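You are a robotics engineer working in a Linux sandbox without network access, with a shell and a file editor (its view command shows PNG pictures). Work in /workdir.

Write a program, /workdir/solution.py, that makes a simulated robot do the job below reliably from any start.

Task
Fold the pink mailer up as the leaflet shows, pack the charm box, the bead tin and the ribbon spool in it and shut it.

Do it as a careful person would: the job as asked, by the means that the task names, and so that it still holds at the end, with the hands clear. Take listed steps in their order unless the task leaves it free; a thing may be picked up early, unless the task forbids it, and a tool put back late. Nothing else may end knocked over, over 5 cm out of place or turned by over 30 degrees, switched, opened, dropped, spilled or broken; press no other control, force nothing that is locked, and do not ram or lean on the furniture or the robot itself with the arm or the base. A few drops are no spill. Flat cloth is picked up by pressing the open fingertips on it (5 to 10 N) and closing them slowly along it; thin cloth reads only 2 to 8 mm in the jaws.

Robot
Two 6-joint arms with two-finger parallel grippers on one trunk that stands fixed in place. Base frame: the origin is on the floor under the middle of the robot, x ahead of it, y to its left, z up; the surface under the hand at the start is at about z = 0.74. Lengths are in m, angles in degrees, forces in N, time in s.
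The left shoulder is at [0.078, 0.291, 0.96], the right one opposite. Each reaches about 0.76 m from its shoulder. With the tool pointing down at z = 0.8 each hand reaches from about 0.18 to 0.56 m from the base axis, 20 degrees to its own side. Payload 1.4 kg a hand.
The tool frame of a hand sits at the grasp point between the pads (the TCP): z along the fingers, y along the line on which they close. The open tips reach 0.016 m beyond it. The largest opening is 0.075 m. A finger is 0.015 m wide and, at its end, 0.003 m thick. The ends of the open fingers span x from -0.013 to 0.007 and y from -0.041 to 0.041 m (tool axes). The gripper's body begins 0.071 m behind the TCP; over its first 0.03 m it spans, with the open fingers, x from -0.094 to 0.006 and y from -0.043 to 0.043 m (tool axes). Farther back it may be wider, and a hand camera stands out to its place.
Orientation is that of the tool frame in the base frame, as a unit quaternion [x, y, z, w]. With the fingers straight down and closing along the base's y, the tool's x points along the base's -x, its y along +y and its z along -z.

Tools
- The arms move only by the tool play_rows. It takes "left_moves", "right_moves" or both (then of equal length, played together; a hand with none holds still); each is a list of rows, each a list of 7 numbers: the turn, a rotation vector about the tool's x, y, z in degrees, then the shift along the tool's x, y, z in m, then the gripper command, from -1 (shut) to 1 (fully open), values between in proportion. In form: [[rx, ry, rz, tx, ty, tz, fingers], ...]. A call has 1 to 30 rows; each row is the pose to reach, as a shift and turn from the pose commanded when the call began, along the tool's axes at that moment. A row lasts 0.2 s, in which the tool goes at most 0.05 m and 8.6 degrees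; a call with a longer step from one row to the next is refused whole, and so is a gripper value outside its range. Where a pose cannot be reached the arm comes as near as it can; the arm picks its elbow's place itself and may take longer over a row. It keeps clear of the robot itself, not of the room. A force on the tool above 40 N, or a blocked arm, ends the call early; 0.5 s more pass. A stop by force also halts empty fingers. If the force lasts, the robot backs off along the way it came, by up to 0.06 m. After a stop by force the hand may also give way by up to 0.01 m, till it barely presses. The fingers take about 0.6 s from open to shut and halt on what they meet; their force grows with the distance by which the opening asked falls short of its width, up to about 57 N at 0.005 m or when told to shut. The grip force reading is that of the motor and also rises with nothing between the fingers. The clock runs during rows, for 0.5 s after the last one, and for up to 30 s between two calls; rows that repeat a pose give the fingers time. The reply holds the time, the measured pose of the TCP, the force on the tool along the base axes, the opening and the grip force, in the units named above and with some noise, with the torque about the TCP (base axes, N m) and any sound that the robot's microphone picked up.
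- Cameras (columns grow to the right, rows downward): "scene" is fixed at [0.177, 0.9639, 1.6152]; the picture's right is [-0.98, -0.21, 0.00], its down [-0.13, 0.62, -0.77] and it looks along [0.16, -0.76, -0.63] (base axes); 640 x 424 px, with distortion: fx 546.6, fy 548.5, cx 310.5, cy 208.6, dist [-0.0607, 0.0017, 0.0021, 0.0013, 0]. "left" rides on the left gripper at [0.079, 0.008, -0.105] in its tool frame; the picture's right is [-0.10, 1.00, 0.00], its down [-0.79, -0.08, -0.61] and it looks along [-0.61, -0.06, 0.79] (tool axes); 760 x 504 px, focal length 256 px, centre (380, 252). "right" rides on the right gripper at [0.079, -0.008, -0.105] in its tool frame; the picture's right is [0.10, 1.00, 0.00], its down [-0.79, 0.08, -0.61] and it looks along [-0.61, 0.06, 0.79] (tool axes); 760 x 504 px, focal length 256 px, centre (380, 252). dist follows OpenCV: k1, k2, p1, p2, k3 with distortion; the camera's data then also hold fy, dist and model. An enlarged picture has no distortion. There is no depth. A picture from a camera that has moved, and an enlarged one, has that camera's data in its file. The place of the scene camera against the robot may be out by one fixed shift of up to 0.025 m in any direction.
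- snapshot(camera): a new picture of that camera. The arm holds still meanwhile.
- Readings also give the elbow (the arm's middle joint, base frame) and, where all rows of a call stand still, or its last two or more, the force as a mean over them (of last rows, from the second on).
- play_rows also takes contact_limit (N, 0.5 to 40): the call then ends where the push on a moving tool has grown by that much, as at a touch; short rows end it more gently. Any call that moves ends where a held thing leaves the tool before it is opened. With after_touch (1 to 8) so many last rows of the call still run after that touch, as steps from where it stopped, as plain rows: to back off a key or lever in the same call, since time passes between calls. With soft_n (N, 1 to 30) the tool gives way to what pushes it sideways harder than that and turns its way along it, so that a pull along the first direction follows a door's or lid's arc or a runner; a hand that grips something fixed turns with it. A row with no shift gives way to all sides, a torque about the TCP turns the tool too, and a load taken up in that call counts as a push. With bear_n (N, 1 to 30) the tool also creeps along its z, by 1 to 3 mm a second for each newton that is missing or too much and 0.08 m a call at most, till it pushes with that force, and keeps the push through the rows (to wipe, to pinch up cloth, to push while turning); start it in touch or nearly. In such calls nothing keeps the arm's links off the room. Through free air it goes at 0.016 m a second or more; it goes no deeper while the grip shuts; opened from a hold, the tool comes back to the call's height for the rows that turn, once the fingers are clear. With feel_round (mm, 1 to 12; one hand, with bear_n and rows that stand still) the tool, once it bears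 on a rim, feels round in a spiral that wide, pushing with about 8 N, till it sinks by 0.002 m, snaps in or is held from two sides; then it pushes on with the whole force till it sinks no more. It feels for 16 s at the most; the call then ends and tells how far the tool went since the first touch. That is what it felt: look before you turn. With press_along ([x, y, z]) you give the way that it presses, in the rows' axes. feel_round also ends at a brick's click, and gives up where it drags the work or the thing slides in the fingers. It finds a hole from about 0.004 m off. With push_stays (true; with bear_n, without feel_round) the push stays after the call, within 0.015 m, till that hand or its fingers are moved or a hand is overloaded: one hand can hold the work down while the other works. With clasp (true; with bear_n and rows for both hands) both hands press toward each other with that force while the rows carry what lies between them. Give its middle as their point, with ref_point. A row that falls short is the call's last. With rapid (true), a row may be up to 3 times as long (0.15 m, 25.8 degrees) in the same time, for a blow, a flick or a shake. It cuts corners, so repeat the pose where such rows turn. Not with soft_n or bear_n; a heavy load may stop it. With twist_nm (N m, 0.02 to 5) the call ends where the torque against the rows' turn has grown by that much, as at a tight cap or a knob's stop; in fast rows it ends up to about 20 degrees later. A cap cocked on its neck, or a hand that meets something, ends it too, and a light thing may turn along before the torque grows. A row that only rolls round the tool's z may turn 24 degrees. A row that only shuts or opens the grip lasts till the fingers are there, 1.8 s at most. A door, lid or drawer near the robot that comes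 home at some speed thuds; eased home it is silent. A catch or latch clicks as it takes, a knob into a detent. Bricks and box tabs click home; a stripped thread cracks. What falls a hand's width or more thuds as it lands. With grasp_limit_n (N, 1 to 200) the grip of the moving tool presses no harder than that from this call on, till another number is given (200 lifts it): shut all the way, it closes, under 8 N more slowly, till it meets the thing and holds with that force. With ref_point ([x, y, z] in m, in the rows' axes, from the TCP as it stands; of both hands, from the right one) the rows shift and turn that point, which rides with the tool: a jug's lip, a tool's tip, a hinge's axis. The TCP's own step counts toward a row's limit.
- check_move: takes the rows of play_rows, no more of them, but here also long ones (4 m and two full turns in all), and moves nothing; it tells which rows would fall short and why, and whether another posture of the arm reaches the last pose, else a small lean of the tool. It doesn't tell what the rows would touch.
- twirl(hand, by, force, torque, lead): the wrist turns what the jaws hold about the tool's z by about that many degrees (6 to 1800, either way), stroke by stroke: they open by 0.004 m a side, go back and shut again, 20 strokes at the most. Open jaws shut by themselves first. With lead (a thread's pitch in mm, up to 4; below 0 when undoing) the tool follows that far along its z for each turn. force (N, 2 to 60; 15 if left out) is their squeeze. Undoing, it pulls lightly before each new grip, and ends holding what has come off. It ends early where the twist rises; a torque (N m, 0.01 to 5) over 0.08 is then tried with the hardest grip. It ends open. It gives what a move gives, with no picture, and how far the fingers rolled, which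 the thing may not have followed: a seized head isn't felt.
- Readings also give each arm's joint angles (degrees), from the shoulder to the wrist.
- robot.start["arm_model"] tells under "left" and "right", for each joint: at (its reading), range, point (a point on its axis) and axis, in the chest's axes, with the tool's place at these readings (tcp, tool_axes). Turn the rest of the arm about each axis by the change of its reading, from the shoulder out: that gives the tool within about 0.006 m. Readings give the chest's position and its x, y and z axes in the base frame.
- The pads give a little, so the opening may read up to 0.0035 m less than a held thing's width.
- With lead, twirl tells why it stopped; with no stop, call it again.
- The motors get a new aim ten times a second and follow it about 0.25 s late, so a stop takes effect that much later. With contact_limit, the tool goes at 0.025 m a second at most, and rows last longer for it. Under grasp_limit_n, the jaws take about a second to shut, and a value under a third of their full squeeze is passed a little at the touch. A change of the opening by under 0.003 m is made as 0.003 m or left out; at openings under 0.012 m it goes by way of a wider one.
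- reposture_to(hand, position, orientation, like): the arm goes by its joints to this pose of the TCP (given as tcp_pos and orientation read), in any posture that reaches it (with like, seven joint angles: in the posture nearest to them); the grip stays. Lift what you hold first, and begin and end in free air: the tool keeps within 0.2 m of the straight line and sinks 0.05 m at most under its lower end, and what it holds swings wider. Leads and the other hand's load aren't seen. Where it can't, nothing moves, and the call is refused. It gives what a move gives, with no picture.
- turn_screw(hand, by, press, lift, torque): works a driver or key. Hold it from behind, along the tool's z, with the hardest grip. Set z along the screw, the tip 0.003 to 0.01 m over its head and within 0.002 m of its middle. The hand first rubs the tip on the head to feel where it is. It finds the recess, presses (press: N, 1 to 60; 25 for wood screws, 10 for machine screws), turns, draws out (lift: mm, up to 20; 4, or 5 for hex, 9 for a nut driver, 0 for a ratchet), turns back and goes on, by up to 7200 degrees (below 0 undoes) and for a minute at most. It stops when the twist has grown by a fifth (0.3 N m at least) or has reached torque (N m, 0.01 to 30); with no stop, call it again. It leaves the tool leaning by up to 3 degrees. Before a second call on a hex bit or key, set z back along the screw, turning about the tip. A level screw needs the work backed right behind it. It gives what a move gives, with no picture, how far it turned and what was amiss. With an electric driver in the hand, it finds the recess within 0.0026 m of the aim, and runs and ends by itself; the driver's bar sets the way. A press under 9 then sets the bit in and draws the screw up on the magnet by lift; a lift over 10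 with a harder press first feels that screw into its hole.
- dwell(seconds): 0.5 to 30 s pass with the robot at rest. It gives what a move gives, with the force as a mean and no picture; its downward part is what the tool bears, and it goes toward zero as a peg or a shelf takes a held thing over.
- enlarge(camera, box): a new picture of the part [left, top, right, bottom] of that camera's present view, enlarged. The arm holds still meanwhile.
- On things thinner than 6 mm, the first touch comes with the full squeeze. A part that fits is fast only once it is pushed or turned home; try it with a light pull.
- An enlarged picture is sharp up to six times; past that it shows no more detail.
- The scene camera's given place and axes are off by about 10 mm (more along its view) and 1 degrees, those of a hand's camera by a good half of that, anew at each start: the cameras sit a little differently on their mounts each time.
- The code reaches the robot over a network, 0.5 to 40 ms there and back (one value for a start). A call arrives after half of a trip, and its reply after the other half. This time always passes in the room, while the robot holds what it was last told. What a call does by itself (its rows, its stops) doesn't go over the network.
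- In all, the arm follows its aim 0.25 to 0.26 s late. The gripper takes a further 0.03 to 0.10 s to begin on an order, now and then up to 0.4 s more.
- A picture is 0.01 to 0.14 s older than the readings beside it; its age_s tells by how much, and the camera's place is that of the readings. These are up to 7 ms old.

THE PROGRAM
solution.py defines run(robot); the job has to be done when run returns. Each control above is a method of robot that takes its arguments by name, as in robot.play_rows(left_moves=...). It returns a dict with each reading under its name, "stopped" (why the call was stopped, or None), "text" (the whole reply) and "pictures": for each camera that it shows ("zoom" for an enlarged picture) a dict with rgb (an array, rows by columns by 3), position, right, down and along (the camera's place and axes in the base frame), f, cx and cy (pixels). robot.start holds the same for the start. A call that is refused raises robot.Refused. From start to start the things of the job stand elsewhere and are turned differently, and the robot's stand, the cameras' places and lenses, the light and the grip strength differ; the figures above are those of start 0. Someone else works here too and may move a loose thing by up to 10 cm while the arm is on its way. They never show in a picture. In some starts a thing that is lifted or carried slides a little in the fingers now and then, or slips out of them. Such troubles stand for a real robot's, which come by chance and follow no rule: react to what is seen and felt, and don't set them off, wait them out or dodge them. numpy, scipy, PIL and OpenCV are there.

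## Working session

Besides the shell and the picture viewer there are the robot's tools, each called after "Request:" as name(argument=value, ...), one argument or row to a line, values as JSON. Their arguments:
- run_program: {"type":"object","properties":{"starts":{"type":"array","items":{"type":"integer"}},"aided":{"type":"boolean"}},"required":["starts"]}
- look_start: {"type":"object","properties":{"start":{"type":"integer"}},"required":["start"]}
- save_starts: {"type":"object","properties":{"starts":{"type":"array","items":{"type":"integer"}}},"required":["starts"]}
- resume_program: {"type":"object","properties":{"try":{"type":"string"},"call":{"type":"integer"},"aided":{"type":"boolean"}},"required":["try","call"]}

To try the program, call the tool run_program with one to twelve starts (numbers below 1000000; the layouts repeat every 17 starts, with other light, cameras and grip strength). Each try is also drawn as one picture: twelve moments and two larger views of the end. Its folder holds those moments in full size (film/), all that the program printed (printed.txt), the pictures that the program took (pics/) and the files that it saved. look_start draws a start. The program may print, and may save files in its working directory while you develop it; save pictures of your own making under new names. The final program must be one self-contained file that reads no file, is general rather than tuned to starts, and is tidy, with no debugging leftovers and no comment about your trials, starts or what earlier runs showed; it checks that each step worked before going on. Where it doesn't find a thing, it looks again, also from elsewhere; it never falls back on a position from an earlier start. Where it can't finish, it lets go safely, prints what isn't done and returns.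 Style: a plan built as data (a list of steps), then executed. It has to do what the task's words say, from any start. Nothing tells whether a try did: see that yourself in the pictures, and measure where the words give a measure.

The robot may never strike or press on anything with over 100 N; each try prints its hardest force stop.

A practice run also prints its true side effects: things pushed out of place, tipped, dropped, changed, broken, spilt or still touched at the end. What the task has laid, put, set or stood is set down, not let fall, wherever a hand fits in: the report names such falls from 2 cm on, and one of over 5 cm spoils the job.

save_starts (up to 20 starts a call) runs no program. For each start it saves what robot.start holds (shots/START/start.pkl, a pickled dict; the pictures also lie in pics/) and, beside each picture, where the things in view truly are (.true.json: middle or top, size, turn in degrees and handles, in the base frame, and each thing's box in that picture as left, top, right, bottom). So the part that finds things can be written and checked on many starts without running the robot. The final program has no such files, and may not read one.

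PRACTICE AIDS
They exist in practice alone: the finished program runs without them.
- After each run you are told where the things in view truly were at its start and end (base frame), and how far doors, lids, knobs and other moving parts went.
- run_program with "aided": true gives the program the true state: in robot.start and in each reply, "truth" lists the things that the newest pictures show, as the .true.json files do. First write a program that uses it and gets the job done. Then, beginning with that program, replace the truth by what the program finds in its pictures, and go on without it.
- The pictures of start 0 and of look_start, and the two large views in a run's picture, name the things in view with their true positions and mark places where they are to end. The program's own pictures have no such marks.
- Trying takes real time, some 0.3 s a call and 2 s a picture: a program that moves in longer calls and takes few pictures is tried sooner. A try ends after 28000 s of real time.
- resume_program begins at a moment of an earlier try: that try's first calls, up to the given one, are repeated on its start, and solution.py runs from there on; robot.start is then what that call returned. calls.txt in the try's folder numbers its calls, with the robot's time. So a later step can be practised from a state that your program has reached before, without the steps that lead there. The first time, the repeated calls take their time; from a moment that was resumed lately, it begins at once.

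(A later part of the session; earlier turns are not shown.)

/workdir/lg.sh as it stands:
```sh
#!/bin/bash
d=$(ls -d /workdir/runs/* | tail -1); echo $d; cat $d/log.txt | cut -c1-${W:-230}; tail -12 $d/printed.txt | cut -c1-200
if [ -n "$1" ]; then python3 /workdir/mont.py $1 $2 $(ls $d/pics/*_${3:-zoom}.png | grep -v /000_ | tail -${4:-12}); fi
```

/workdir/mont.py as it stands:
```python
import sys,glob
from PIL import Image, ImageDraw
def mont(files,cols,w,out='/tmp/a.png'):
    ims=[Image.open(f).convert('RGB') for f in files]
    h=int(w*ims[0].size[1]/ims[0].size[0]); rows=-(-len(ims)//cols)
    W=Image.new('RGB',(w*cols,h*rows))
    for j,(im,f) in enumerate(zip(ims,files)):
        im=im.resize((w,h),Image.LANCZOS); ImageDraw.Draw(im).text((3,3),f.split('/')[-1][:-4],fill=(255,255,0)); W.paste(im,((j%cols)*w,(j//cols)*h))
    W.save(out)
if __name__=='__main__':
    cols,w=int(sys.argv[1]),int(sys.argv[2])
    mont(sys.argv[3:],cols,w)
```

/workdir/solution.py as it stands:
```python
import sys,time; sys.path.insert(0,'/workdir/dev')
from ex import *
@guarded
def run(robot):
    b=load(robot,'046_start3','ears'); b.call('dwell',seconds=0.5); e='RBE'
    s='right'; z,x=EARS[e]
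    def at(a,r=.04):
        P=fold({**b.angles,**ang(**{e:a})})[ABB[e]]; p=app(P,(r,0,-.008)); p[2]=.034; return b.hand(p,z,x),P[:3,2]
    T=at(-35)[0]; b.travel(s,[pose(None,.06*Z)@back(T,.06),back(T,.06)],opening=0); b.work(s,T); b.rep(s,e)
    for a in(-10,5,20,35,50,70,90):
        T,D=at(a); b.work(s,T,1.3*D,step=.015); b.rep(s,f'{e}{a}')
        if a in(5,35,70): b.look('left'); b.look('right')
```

Request:
resume_program(
  try="046_start3",
  call=370,
  aided=true,
)

```text
start 3: the program ran to its end; ended at 391 s after 25 calls; force stops 0; side effects: order box front is still touched; order box right back ear is still touched; picture: runs/047_start3/film.png
truly, at the start (base frame, m): pink mailer middle [0.344, -0.135, 0.741], turned -83.0 degrees; charm box middle [0.335, 0.172, 0.752], turned -99.0 degrees; pink mailer inside top [0.348, -0.134, 0.743], turned -83.0 degrees; bead tin middle [0.422, 0.152, 0.752], turned -113.0 degrees; ribbon spool middle [0.51, 0.132, 0.752], turned -88.0 degrees; pink mailer front wall middle [0.255, -0.146, 0.741], turned to 0.0 degrees (shut 90.0, open 0.0); order tray middle [0.422, 0.152, 0.744], turned -103.0 degrees; pink mailer left outer wall middle [0.329, -0.01, 0.741], turned to -0.0 degrees (shut 90.0, open 0.0); pink mailer left front ear middle [0.242, -0.03, 0.741], turned to -0.0 degrees (shut 90.0, open 0.0); pink mailer back wall middle [0.434, -0.123, 0.741], turned to -0.0 degrees (shut 90.0, open 0.0); pink mailer left inner wall middle [0.321, 0.058, 0.741], turned to 0.0 degrees (shut 90.0, open 0.0); pink mailer right outer wall middle [0.36, -0.259, 0.741], turned to -0.0 degrees (shut 90.0, open 0.0); pink mailer right front ear middle [0.27, -0.261, 0.741], turned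 to -0.0 degrees (shut 90.0, open 0.0); pink mailer left wall top middle [0.325, 0.024, 0.741], turned to 0.0 degrees (shut 90.0, open 0.0); pink mailer left back ear middle [0.419, -0.008, 0.741], turned to 0.0 degrees (shut 90.0, open 0.0); pink mailer right back ear middle [0.447, -0.239, 0.741], turned to 0.0 degrees (shut 90.0, open 0.0)
truly, at the end (base frame, m): pink mailer middle [0.388, -0.213, 0.743], turned -90.0 degrees; pink mailer inside top [0.392, -0.213, 0.745], turned -90.0 degrees; bead tin middle [0.422, 0.152, 0.752], turned -113.0 degrees; ribbon spool middle [0.51, 0.132, 0.752], turned -88.0 degrees; pink mailer right back ear middle [0.431, -0.329, 0.772], turned to 14.0 degrees (shut 90.0, open 0.0); pink mailer left front ear middle [0.353, -0.108, 0.771], turned to 55.6 degrees (shut 90.0, open 0.0); pink mailer right outer wall middle [0.387, -0.338, 0.743], turned to -2.9 degrees (shut 90.0, open 0.0); pink mailer front wall middle [0.33, -0.213, 0.774], turned to 92.3 degrees (shut 90.0, open 0.0); pink mailer right wall top middle [0.387, -0.373, 0.742], turned to 1.7 degrees (shut 90.0, open 0.0); pink mailer right lid wing middle [0.43, -0.318, 0.863], turned to -1.1 degrees (shut 90.0, open 0.0); pink mailer right front ear middle [0.355, -0.299, 0.773], turned to 99.0 degrees (shut 90.0, open 0.0); pink mailer left outer wall middle [0.389, -0.088, 0.742], turned to 0.8 degrees (shut 90.0, open 0.0); pink mailer right inner wall middle [0.387, -0.408, 0.742], turned to 0.9 degrees (shut 90.0, open 0.0); pink mailer left wall top middle [0.39, -0.054, 0.742], turned to 0.2 degrees (shut 90.0, open 0.0); pink mailer left back ear middle [0.438, -0.097, 0.771], turned to 1.0 degrees (shut 90.0, open 0.0); pink mailer back wall middle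 [0.437, -0.213, 0.774], turned to 107.9 degrees (shut 90.0, open 0.0)
truly, parts that move: pink mailer front wall turns from 90 (shut) to 0 (open) degrees: 0 at the start, 0 to 92.9 on the way, 92.3 at the end; pink mailer left outer wall turns from 90 (shut) to 0 (open) degrees: -0 at the start, -0 to 0.8 on the way, 0.8 at the end; pink mailer left front ear turns from 90 (shut) to 0 (open) degrees: -0 at the start, -10.4 to 96.5 on the way, 55.6 at the end; pink mailer back wall turns from 90 (shut) to 0 (open) degrees: -0 at the start, -0 to 114.3 on the way, 107.9 at the end; pink mailer left inner wall turns from 90 (shut) to 0 (open) degrees: 0 at the start, 0 to 0.1 on the way, 0.1 at the end; pink mailer right outer wall turns from 90 (shut) to 0 (open) degrees: -0 at the start, -2.9 to 0.3 on the way, -2.9 at the end; pink mailer right front ear turns from 90 (shut) to 0 (open) degrees: -0 at the start, -10.4 to 172 on the way, 99 at the end; pink mailer left wall top turns from 90 (shut) to 0 (open) degrees: 0 at the start, 0 to 0.2 on the way, 0.2 at the end
```

```bash
cd /workdir; ./lg.sh; python3 mont.py 2 700 $(ls runs/047_start3/pics/*.png | grep -v 000_ | tail -6)
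```

```text
/workdir/runs/047_start3
375 RBE     r [  93.3 -119.5   36.1] aim+ [ 0  1 -2] F [ 0.1  0.6 -0.2] felt [ 0.1  0.2 -0.3] w0.0 | box [6 5 2] 1 0 BW=80 FW=91 LFE=56 RFE=99
377 RBE-10  r [  73.9 -123.6   33.7] aim+ [ 5 -4  0] F [-1.3 -0.9  1. ] felt [-0.5 -0.6 -0. ] w0.0 | box [6 5 2] 1 0 FW=91 LFE=56 RBE=7 RFE=99
379 RBE5    r [  66.4 -124.8   35. ] aim+ [ 2 -6 -1] F [-1.9  0.8  1. ] felt [-1.  -1.3  0.8] w0.0 | box [6 5 2] 1 0 FW=91 LFE=56 RBE=10 RFE=99
383 RBE20   r [  57.1 -124.5   33.8] aim+ [ 1 -6  0] F [-1.2  1.4  1.2] felt [-1.9 -1.2  1.3] w0.0 | box [6 5 2] 1 0 BW=94 FW=91 LFE=56 RBE=13 RFE=99
385 RBE35   r [  50.6 -124.4   34.8] aim+ [-2 -3 -1] F [-2.1  1.7 -0.1] felt [-2.4 -0.4  1.3] w0.0 | box [5 5 3] 1 1 BW=98 FW=92 LFE=56 RBE=17 RFE=99
389 RBE50   r [  49.7 -124.6   35.1] aim+ [-11   3  -1] F [-4.3  2.   1.2] felt [-3.6  0.1  1.7] w0.0 | box [5 5 3] 1 1 BW=98 FW=92 LFE=56 RBE=17 RFE=99
391 RBE70   r [  47.  -123.    35.8] aim+ [-17  12  -2] F [-3.7  5.2  0.4] felt [-3.8  2.6  0.5] w0.0 | box [5 5 3] 1 1 BW=102 FW=92 LFE=56 RBE=16 RFE=99 ROW=-2
395 RBE90   r [  45.6 -115.    37.7] aim+ [-21  17  -4] F [-2.8  7.  -0.4] felt [-2.3  4.7 -1.5] w0.0 | box [5 5 3] 1 1 BW=108 FW=92 LFE=56 RBE=14 RFE=99 ROW=-3 RWT=2
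```

View /tmp/a.png

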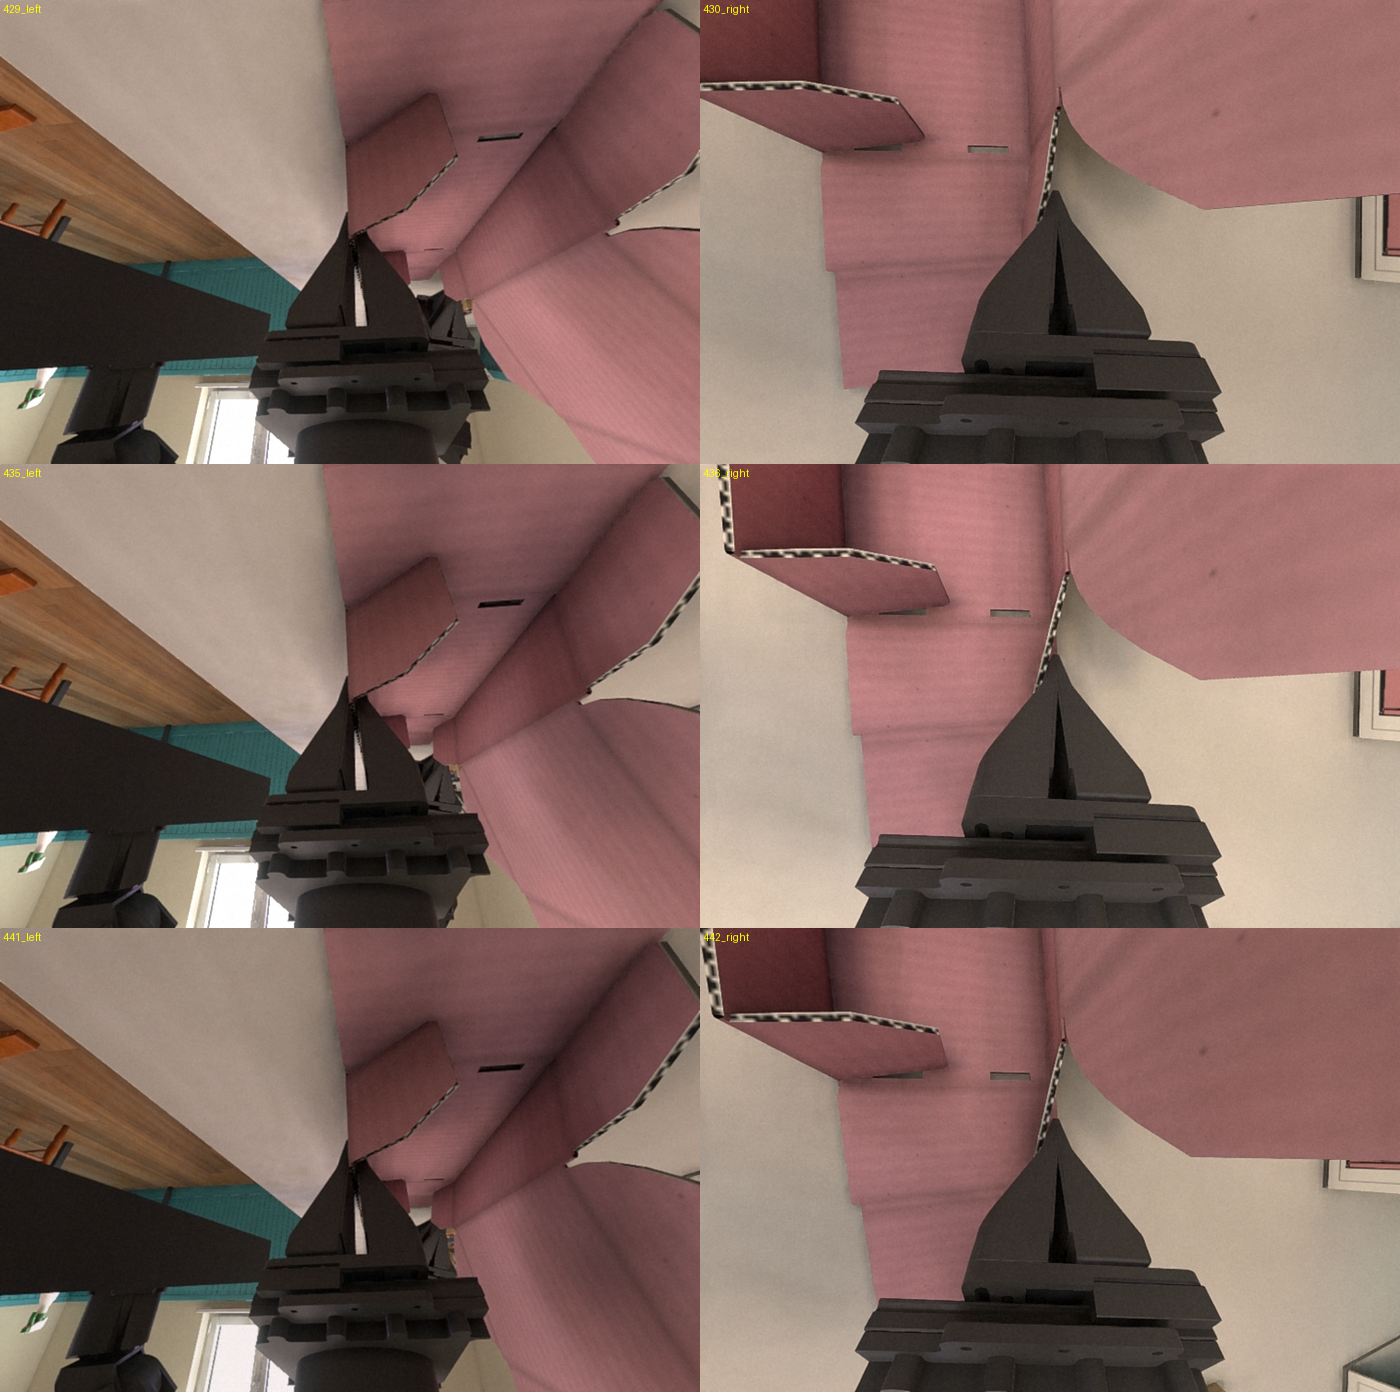

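```bash
cd /workdir; ls; ls src dev; ls runs | tail -5; wc -l src/*.py dev/*.py; cat dry.sh lg.sh
```

```text
ba0.py
cal0.py
cal1.py
cal2.py
dev
dry.sh
fr.py
geo0.py
lg.sh
mont.py
pics
rect0.py
runs
shots
solution.py
src
start0
t_guess.py
dev:
__pycache__
body.pkl
body2.pkl
bot.py
dv.py
ex.py
fit_body.py
fit_body2.py
fit_body3.py
fit_body4.py
kin.py
layouts.py
pin.py
plan.py
vis0.py

src:
a_geom.py
b_arm.py
c_box.py
c_vision.py
d_blank.py
e_hands.py
043_start3
044_start3
045_start3
046_start3
047_start3
  100 src/a_geom.py
  232 src/b_arm.py
   54 src/c_box.py
   96 src/c_vision.py
  105 src/d_blank.py
  105 src/e_hands.py
   72 dev/bot.py
  104 dev/dv.py
   33 dev/ex.py
   22 dev/fit_body.py
   33 dev/fit_body2.py
   23 dev/fit_body3.py
   42 dev/fit_body4.py
   52 dev/kin.py
   23 dev/layouts.py
   45 dev/pin.py
  134 dev/plan.py
   56 dev/vis0.py
 1331 total
#!/bin/bash
cd /workdir; DRY=1 python3 -c "
import runpy; runpy.run_path('/workdir/solution.py')['run'](None)" 2>&1 | tail -${1:-25}
#!/bin/bash
d=$(ls -d /workdir/runs/* | tail -1); echo $d; cat $d/log.txt | cut -c1-${W:-230}; tail -12 $d/printed.txt | cut -c1-200
if [ -n "$1" ]; then python3 /workdir/mont.py $1 $2 $(ls $d/pics/*_${3:-zoom}.png | grep -v /000_ | tail -${4:-12}); fi
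```

```bash
cd /workdir; cat src/a_geom.py src/b_arm.py src/c_box.py
```

```text
import cv2
import numpy as np
from scipy.ndimage import map_coordinates
from scipy.optimize import least_squares
from scipy.spatial.transform import Rotation

SIDES = ("left", "right")
TABLE = 0.740
X, Y, Z = np.eye(3)


class Trouble(Exception):
    """A step did not come out as it should."""


# ---------------------------------------------------------------- geometry

def unit(v):
    v = np.asarray(v, float)
    return v / np.linalg.norm(v)


def sin(degrees):
    return np.sin(np.radians(degrees))


def cos(degrees):
    return np.cos(np.radians(degrees))


def pose(R=None, p=(0, 0, 0)):
    T = np.eye(4)
    if R is not None:
        T[:3, :3] = R
    T[:3, 3] = p
    return T


def inv(T):
    return pose(T[:3, :3].T, -T[:3, :3].T @ T[:3, 3])


def app(T, points):
    return np.asarray(points, float) @ T[:3, :3].T + T[:3, 3]


def app_each(poses, point):
    return (np.asarray(poses) @ np.r_[point, 1])[:, :3]


def rot(axis, degrees):
    x, y, z = unit(axis)
    K = np.array([[0, -z, y], [z, 0, -x], [-y, x, 0]])
    return np.eye(3) + sin(degrees) * K + (1 - cos(degrees)) * K @ K


def about(point, axis, degrees):
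    R = rot(axis, degrees)
    return pose(R, point - R @ np.asarray(point, float))


def rotvec(R):
    return Rotation.from_matrix(R).as_rotvec()


def nudge(v):
    """The pose of a turn v[:3] (degrees) and a shift v[3:] (mm)."""
    return pose(Rotation.from_rotvec(v[:3], degrees=True).as_matrix(), np.asarray(v[3:]) / 1000)


def frame(z, x):
    """Axes with the given z, and an x as near the given one as may be."""
    z, x = unit(z), np.asarray(x, float)
    x = unit(x - z * (x @ z))
    return np.column_stack([x, np.cross(z, x), z])


def between(A, B, t):
    turn = Rotation.from_rotvec(t * rotvec(A[:3, :3].T @ B[:3, :3])).as_matrix()
    return pose(A[:3, :3] @ turn, A[:3, 3] + t * (B[:3, 3] - A[:3, 3]))


def apart(A, B):
    """Distance and angle between two poses."""
    return np.linalg.norm(A[:3, 3] - B[:3, 3]), np.degrees(np.linalg.norm(rotvec(A[:3, :3].T @ B[:3, :3])))


def on_table(x, y, yaw):
    return pose(rot(Z, yaw), (x, y, TABLE))


def heading(T):
    return np.degrees(np.arctan2(T[1, 0], T[0, 0]))


def downward(p, yaw=0.0, pitch=0.0, roll=0.0):
    """A tool pose with the fingers down, then leant forward (pitch) and to the left (roll), and turned."""
    return pose(rot(Z, yaw) @ rot(Y, -pitch) @ rot(X, roll) @ frame(-Z, -X), p)


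# ---------------------------------------------------------------- arms

JOINTS = [0, 1, 3, 4, 5, 6]
WRIST = (-0.044, 0, -0.167)
JOINT_LAG = np.array([0.2, 0.75, 0.55, 0.45, 0.45, 0.38])   # degrees by which friction holds each joint back
STIFFNESS = np.array([80, 80, 80, 10, 10, 10])              # N m per radian
MOST_GIVE = (0.114, 18.5)                                   # with more than this (m, degrees) an arm counts as blocked
BACKLASH = np.array([0.16, 0.03, 0.0, 0.0, 0.0, 0.05])      # degrees by which each link trails its motor
# Expected spread of what is calibrated: camera mount, arm base, joint zeros, sag per N m.
SPREAD = np.array([0.8, 0.8, 0.8, 8, 8, 14, 0.3, 0.3, 0.3, 5, 5, 3, 1, 1, 1.5, 2, 1.5, 1, 0.1, 0.15, 0.4, 0.4])


class Arm:
    """Kinematics of one arm, with the difference between where it reads and where it truly is."""

    def __init__(self, start, side):
        model = start["arm_model"][side]
        chest = pose(None, (0, 0, start["chest position"][2]))
        self.side = side
        self.rest = np.array(model["at"])[JOINTS]
        self.limits = np.array(model["range"])[JOINTS]
        self.points = app(chest, np.array(model["point"])[JOINTS])
        self.axes = np.array([unit(a) for a in np.array(model["axis"])[JOINTS]])
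        self.tool = pose(frame(model["tool_axes"][2], model["tool_axes"][0]), app(chest, model["tcp"]))
        self.command = self.reading(start)
        self.given_mount = inv(self.command) @ Picture(start["pictures"][side]).pose
        self.q = self.wanted = self.solve(self.command, self.rest)[0]
        self.lead = np.zeros(6)
        self.push = np.zeros(3)
        self.trailing = np.zeros(6)
        self.opening = start[side + "_gripper_width"]
        self.calibrate(np.zeros(len(SPREAD)))

    def calibrate(self, values):
        self.values = values
        self.mount = self.given_mount @ nudge(values[:6])
        self.base = pose(None, self.points[0]) @ nudge(values[6:12]) @ pose(None, -self.points[0])
        self.zeros = values[12:18]
        self.sag = np.r_[0, values[18:22], 0]

    def reading(self, reply):
        return pose(Rotation.from_quat(reply[self.side + "_orientation"]).as_matrix(), reply[self.side + "_tcp_pos"])

    def chain(self, q):
        """The tool's pose, and a point and the direction of each joint's axis."""
        T, points, axes = np.eye(4), [], []
        for point, axis, turn in zip(self.points, self.axes, q - self.rest):
            points.append(app(T, point))
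            axes.append(T[:3, :3] @ axis)
            T = T @ about(point, axis, turn)
        return T @ self.tool, np.array(points), np.array(axes)

    def solve(self, T, q):
        """Joint angles near q that read as the pose T, and by how much they miss it."""
        q = np.array(q, float)
        for _ in range(30):
            now, points, axes = self.chain(q)
            miss = np.r_[T[:3, 3] - now[:3, 3], 0.2 * rotvec(T[:3, :3] @ now[:3, :3].T)]
            if np.linalg.norm(miss) < 2e-5:
                break
            J = np.vstack([np.cross(axes, now[:3, 3] - points).T, 0.2 * axes.T])
            step = np.linalg.solve(J.T @ J + 1e-5 * np.eye(6), J.T @ miss)
            q += np.degrees(step * min(1, 0.4 / np.abs(step).max()))
            q[2] = np.clip(q[2], 1, 178)
        return q, np.linalg.norm(miss)

    def weight(self, q):
        """The torque that the links' weight puts on each joint."""
        T, points, axes = self.chain(q)
        middles = np.vstack([(points[1:4] + points[2:5]) / 2, app(T, [(-0.044, 0, -0.15), (-0.035, 0, -0.085)])])
        pull = np.outer([1.4, 1.0, 0.45, 0.4, 0.7], -9.8 * Z)
        torques = np.einsum("jlk,jk->jl", np.cross(middles[None] - points[:, None], pull[None]), axes)
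        return (torques * np.triu(np.ones((6, 5)), -1)).sum(1)

    def true_pose(self, q, trailing=0.0, weight=None):
        weight = self.weight(q) if weight is None else weight
        return self.base @ self.chain(q + self.zeros + self.sag * weight - BACKLASH * trailing)[0]

    def joints_for(self, T, near):
        """The readings at which the tool truly has the pose T, and the degrees left to the nearest joint stop."""
        q, miss = self.solve(inv(self.base) @ T, near + self.zeros)
        q = q - self.zeros - self.sag * self.weight(q)
        room = np.minimum(q - self.limits[:, 0], self.limits[:, 1] - q)
        room[2] -= 15
        return q, (room.min() if miss < 1e-3 else -90.0)

    def give(self, q, force):
        """The degrees by which the joints give way when the fingertips push with this force."""
        T, points, axes = self.chain(q)
        return np.degrees(np.cross(axes, app(T, (0, 0, 0.016)) - points) @ force / STIFFNESS)

    def felt(self):
        """The force with which the fingertips push, as the joints' give tells it."""
        T, points, axes = self.chain(self.q)
        levers = np.cross(axes, app(T, (0, 0, 0.016)) - points) / (STIFFNESS * JOINT_LAG)[:, None]
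        return self.push + np.linalg.lstsq(levers, np.radians(self.wanted - self.q) / JOINT_LAG, rcond=None)[0]

    def posture(self, T):
        bearing = np.degrees(np.arctan2(*(app(T, WRIST)[:2] - self.points[0, :2])[::-1]))
        return self.joints_for(T, np.array([bearing * self.axes[0, 2], 30, 100, 50, 90, 0]))

    def room(self, T):
        return self.posture(T)[1]

    def swing(self, goals):
        """Poses on the way to each goal in turn along which the joints turn evenly."""
        path, q = [], self.wanted
        for goal in goals:
            before, q = q, self.posture(goal)[0]
            count = int(np.abs(q - before).max() / 12) + 1
            path += [self.true_pose(before + (q - before) * k / count) for k in range(1, count)] + [goal]
        return path

    @property
    def pose(self):
        return self.true_pose(self.q, self.trailing)

    @property
    def aim(self):
        return self.true_pose(self.wanted)


class Rig:
    """The robot, moved in true poses of the tools."""

    def __init__(self, robot):
        self.robot = robot
        self.reply = robot.start
        self.arms = {side: Arm(robot.start, side) for side in SIDES}

    def call(self, name, **arguments):
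        reply = getattr(self.robot, name)(**arguments)
        if "clock" in reply:
            self.reply = reply
            for arm in self.arms.values():
                arm.q = arm.solve(arm.reading(reply), np.array(reply[arm.side + "_joint angles"])[JOINTS])[0]
        return reply

    def force(self, side):
        return np.array(self.reply.get(side + "_mean force", self.reply[side + "_contact_force"]))

    def width(self, side):
        return self.reply[side + "_gripper_width"]

    def plan_rows(self, arm, path, pushes, step):
        """For each row on the way through the poses of path: joints wanted, their lead, the push and the command."""
        rows, last, q, lead, pushed, command = [], arm.aim, arm.wanted, arm.lead, arm.push, arm.command
        for goal, push in zip(path, np.broadcast_to(pushes, (len(path), 3))):
            distance, angle = apart(last, goal)
            change = np.linalg.norm(push - pushed)
            count = int(np.ceil(max((distance + 0.002 * change) / step, (angle + change) / min(6.0, 400 * step), 1e-3)))
            for t in np.arange(1, count + 1) / count:
                new, room = arm.joints_for(between(last, goal, t), q)
                if room < -6:
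                    raise Trouble(f"the {arm.side} hand cannot reach {np.round(goal[:3, 3], 3)}")
                force = pushed + t * (push - pushed)
                lead = np.clip(lead + 2 * (new - q), -JOINT_LAG, JOINT_LAG)
                q = new
                force = force / max(1, *np.divide(apart(arm.chain(q)[0], arm.chain(q + arm.give(q, force))[0]), MOST_GIVE))
                before, command = command, arm.chain(q + lead + arm.give(q, force))[0]
                parts = int(max(np.divide(apart(before, command), (0.045, 8)))) + 1
                rows += [(q, lead, force, between(before, command, (k + 1) / parts)) for k in range(parts)]
            last, pushed = goal, push
        return rows

    def move(self, paths, pushes=None, step=0.03, opening=None, linger=0, **options):
        """Take the hands along their paths (side: poses), pushing as told (side: forces). Tells if it was stopped."""
        plans = {side: self.plan_rows(self.arms[side], np.reshape(path, (-1, 4, 4)), (pushes or {}).get(side, 0.0), step)
                 for side, path in paths.items()}
        count = max(map(len, plans.values())) + linger
        for side, plan in plans.items():
            plan += plan[-1:] * (count - len(plan))
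            if opening is not None and not self.arms[side].push[2] < -10:
                self.arms[side].opening = opening
        for first in range(0, count, 30):
            parts = {side: plan[first:first + 30] for side, plan in plans.items()}
            moves = {side + "_moves": self.as_rows(self.arms[side], part) for side, part in parts.items()}
            check = self.call("check_move", **moves)["text"]
            if "fall short" in check:
                raise Trouble(check)
            stopped = self.call("play_rows", **moves, **options)["stopped"]
            for side, part in parts.items():
                self.note_command(self.arms[side], part, stopped)
            if stopped:
                return True
        return False

    @staticmethod
    def as_rows(arm, part):
        fingers = float(np.clip(arm.opening / 0.0375 - 1, -1, 1))
        steps = [inv(arm.command) @ row[-1] for row in part]
        return [[*np.degrees(rotvec(T[:3, :3])).tolist(), *T[:3, 3].tolist(), fingers] for T in steps]

    def note_command(self, arm, part, stopped):
        """After a stop the command lies on the rows' line, as far along as the tool got."""
        if stopped:
            commands = [arm.command] + [row[-1] for row in part]
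            line = [between(a, b, t) for a, b in zip(commands, commands[1:]) for t in np.linspace(0, 1, 21)]
            here = arm.reading(self.reply)
            arm.command = min(line, key=lambda T: np.dot(apart(T, here), (1, 0.002)))
            if "the measured one" in self.reply["text"]:
                arm.command = here
            arm.wanted, arm.lead, arm.push = arm.solve(arm.command, arm.q)[0], np.zeros(6), np.zeros(3)
        else:
            arm.wanted, arm.lead, arm.push, arm.command = part[-1]
        arm.trailing = arm.lead / JOINT_LAG

    def go(self, side, path, push=0.0, **options):
        return self.move({side: path}, {side: push}, **options)

    def travel(self, side, goals, **options):
        return self.go(side, self.arms[side].swing(np.reshape(goals, (-1, 4, 4))), **options)

    def shift(self, side, by, **options):
        return self.go(side, pose(None, by) @ self.arms[side].aim, **options)

    def fingers(self, side, opening, **options):
        arm = self.arms[side]
        self.go(side, arm.aim, arm.push, opening=opening, linger=2, **options)
        return self.width(side)

    def look(self, side, box=None):
        """A picture from a hand's camera, with the calibrated pose of that camera."""
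        if box is None:
            picture = Picture(self.call("snapshot", camera=side)["pictures"][side])
        else:
            picture = Picture(self.call("enlarge", camera=side, box=box)["pictures"]["zoom"])
        arm = self.arms[side]
        picture.pose = arm.pose @ arm.mount
        return picture


# ---------------------------------------------------------------- the mailer
# Its axes: origin on the table under the middle of its floor, x from the front wall to the lid, y to the left.

CARD = 0.003
SIGN = {"left": 1, "right": -1}


def mirrored(half):
    return half + [(x, -y) for x, y in half[::-1]]


def make_panels():
    """For each panel: its parent, its crease, and its corners in the flat blank, counter-clockwise."""
    table = [("floor", None, (0, 0), (1, 0), mirrored([(59, 93.3), (-59, 93.3)])),
             ("front wall", "floor", (-59, 0), (-1, 0), mirrored([(-59, 90), (-120.8, 90)])),
             ("back wall", "floor", (59, 0), (1, 0), mirrored([(121.5, 90), (59, 90)])),
             ("lid", "back wall", (122.2, 0), (1, 0), mirrored([(234, 82.3), (122.2, 82.3)])),
             ("tuck flap", "lid", (234, 0), (1, 0), mirrored([(291, 56.8), (286, 69), (272.2, 76.7), (234, 76.7)]))]
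    ear = [(61.4, 90), (118.7, 90), (116.8, 118.5), (103, 143.4), (65.4, 143.4)]
    for side, s in SIGN.items():
        for name, parent, crease, corners in (
                ("front ear", "front wall", (-90, 90), [(-x, y) for x, y in ear[::-1]]),
                ("back ear", "back wall", (90, 90), ear),
                ("outer wall", "floor", (0, 93.3), [(-59.8, 93.3), (59.8, 93.3), (59.8, 156.3), (-59.8, 156.3)]),
                ("wall top", side + " outer wall", (0, 156.3), [(-56, 156.3), (56, 156.3), (56, 163.3), (-56, 163.3)]),
                ("inner wall", side + " wall top", (0, 163.3), [(-55.6, 163.3), (55.6, 163.3), (52.8, 222.3), (-52.8, 222.3)]),
                ("lid wing", "lid", (175, 82.3), [(122.5, 82.3), (227.6, 82.3), (209.4, 134.7), (171.4, 134.7), (153.2, 123.5),
                                                  (137.6, 110.4), (127.2, 96.8)])):
            table.append((f"{side} {name}", parent, (crease[0], s * crease[1]), (0, s), [(x, s * y) for x, y in corners[::s]]))
    return {name: Panel(parent, crease, out, corners) for name, parent, crease, out, corners in table}


class Panel:
    """Its own axes: origin in the middle of its crease, x away from the crease, z out of its inner face."""

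    def __init__(self, parent, crease, out, corners):
        self.parent = parent
        self.flat = pose(frame(Z, (*out, 0)), (*np.divide(crease, 1000), CARD / 2))
        self.corners = app(inv(self.flat), np.c_[np.divide(corners, 1000), np.full(len(corners), CARD / 2)])


PANELS = make_panels()


def fold(angles):
    """The pose of each panel in the mailer's axes, with the creases at these angles (0 where none is given).
    The angle "tipped" is that by which the whole has tipped over the crease of its back wall."""
    poses, moved = {}, {None: about(PANELS["back wall"].flat[:3, 3], Y, angles.get("tipped", 0.0))}
    for name, panel in PANELS.items():
        poses[name] = moved[panel.parent] @ panel.flat @ pose(rot(Y, -angles.get(name, 0.0)))
        moved[name] = poses[name] @ inv(panel.flat)
    return poses
```

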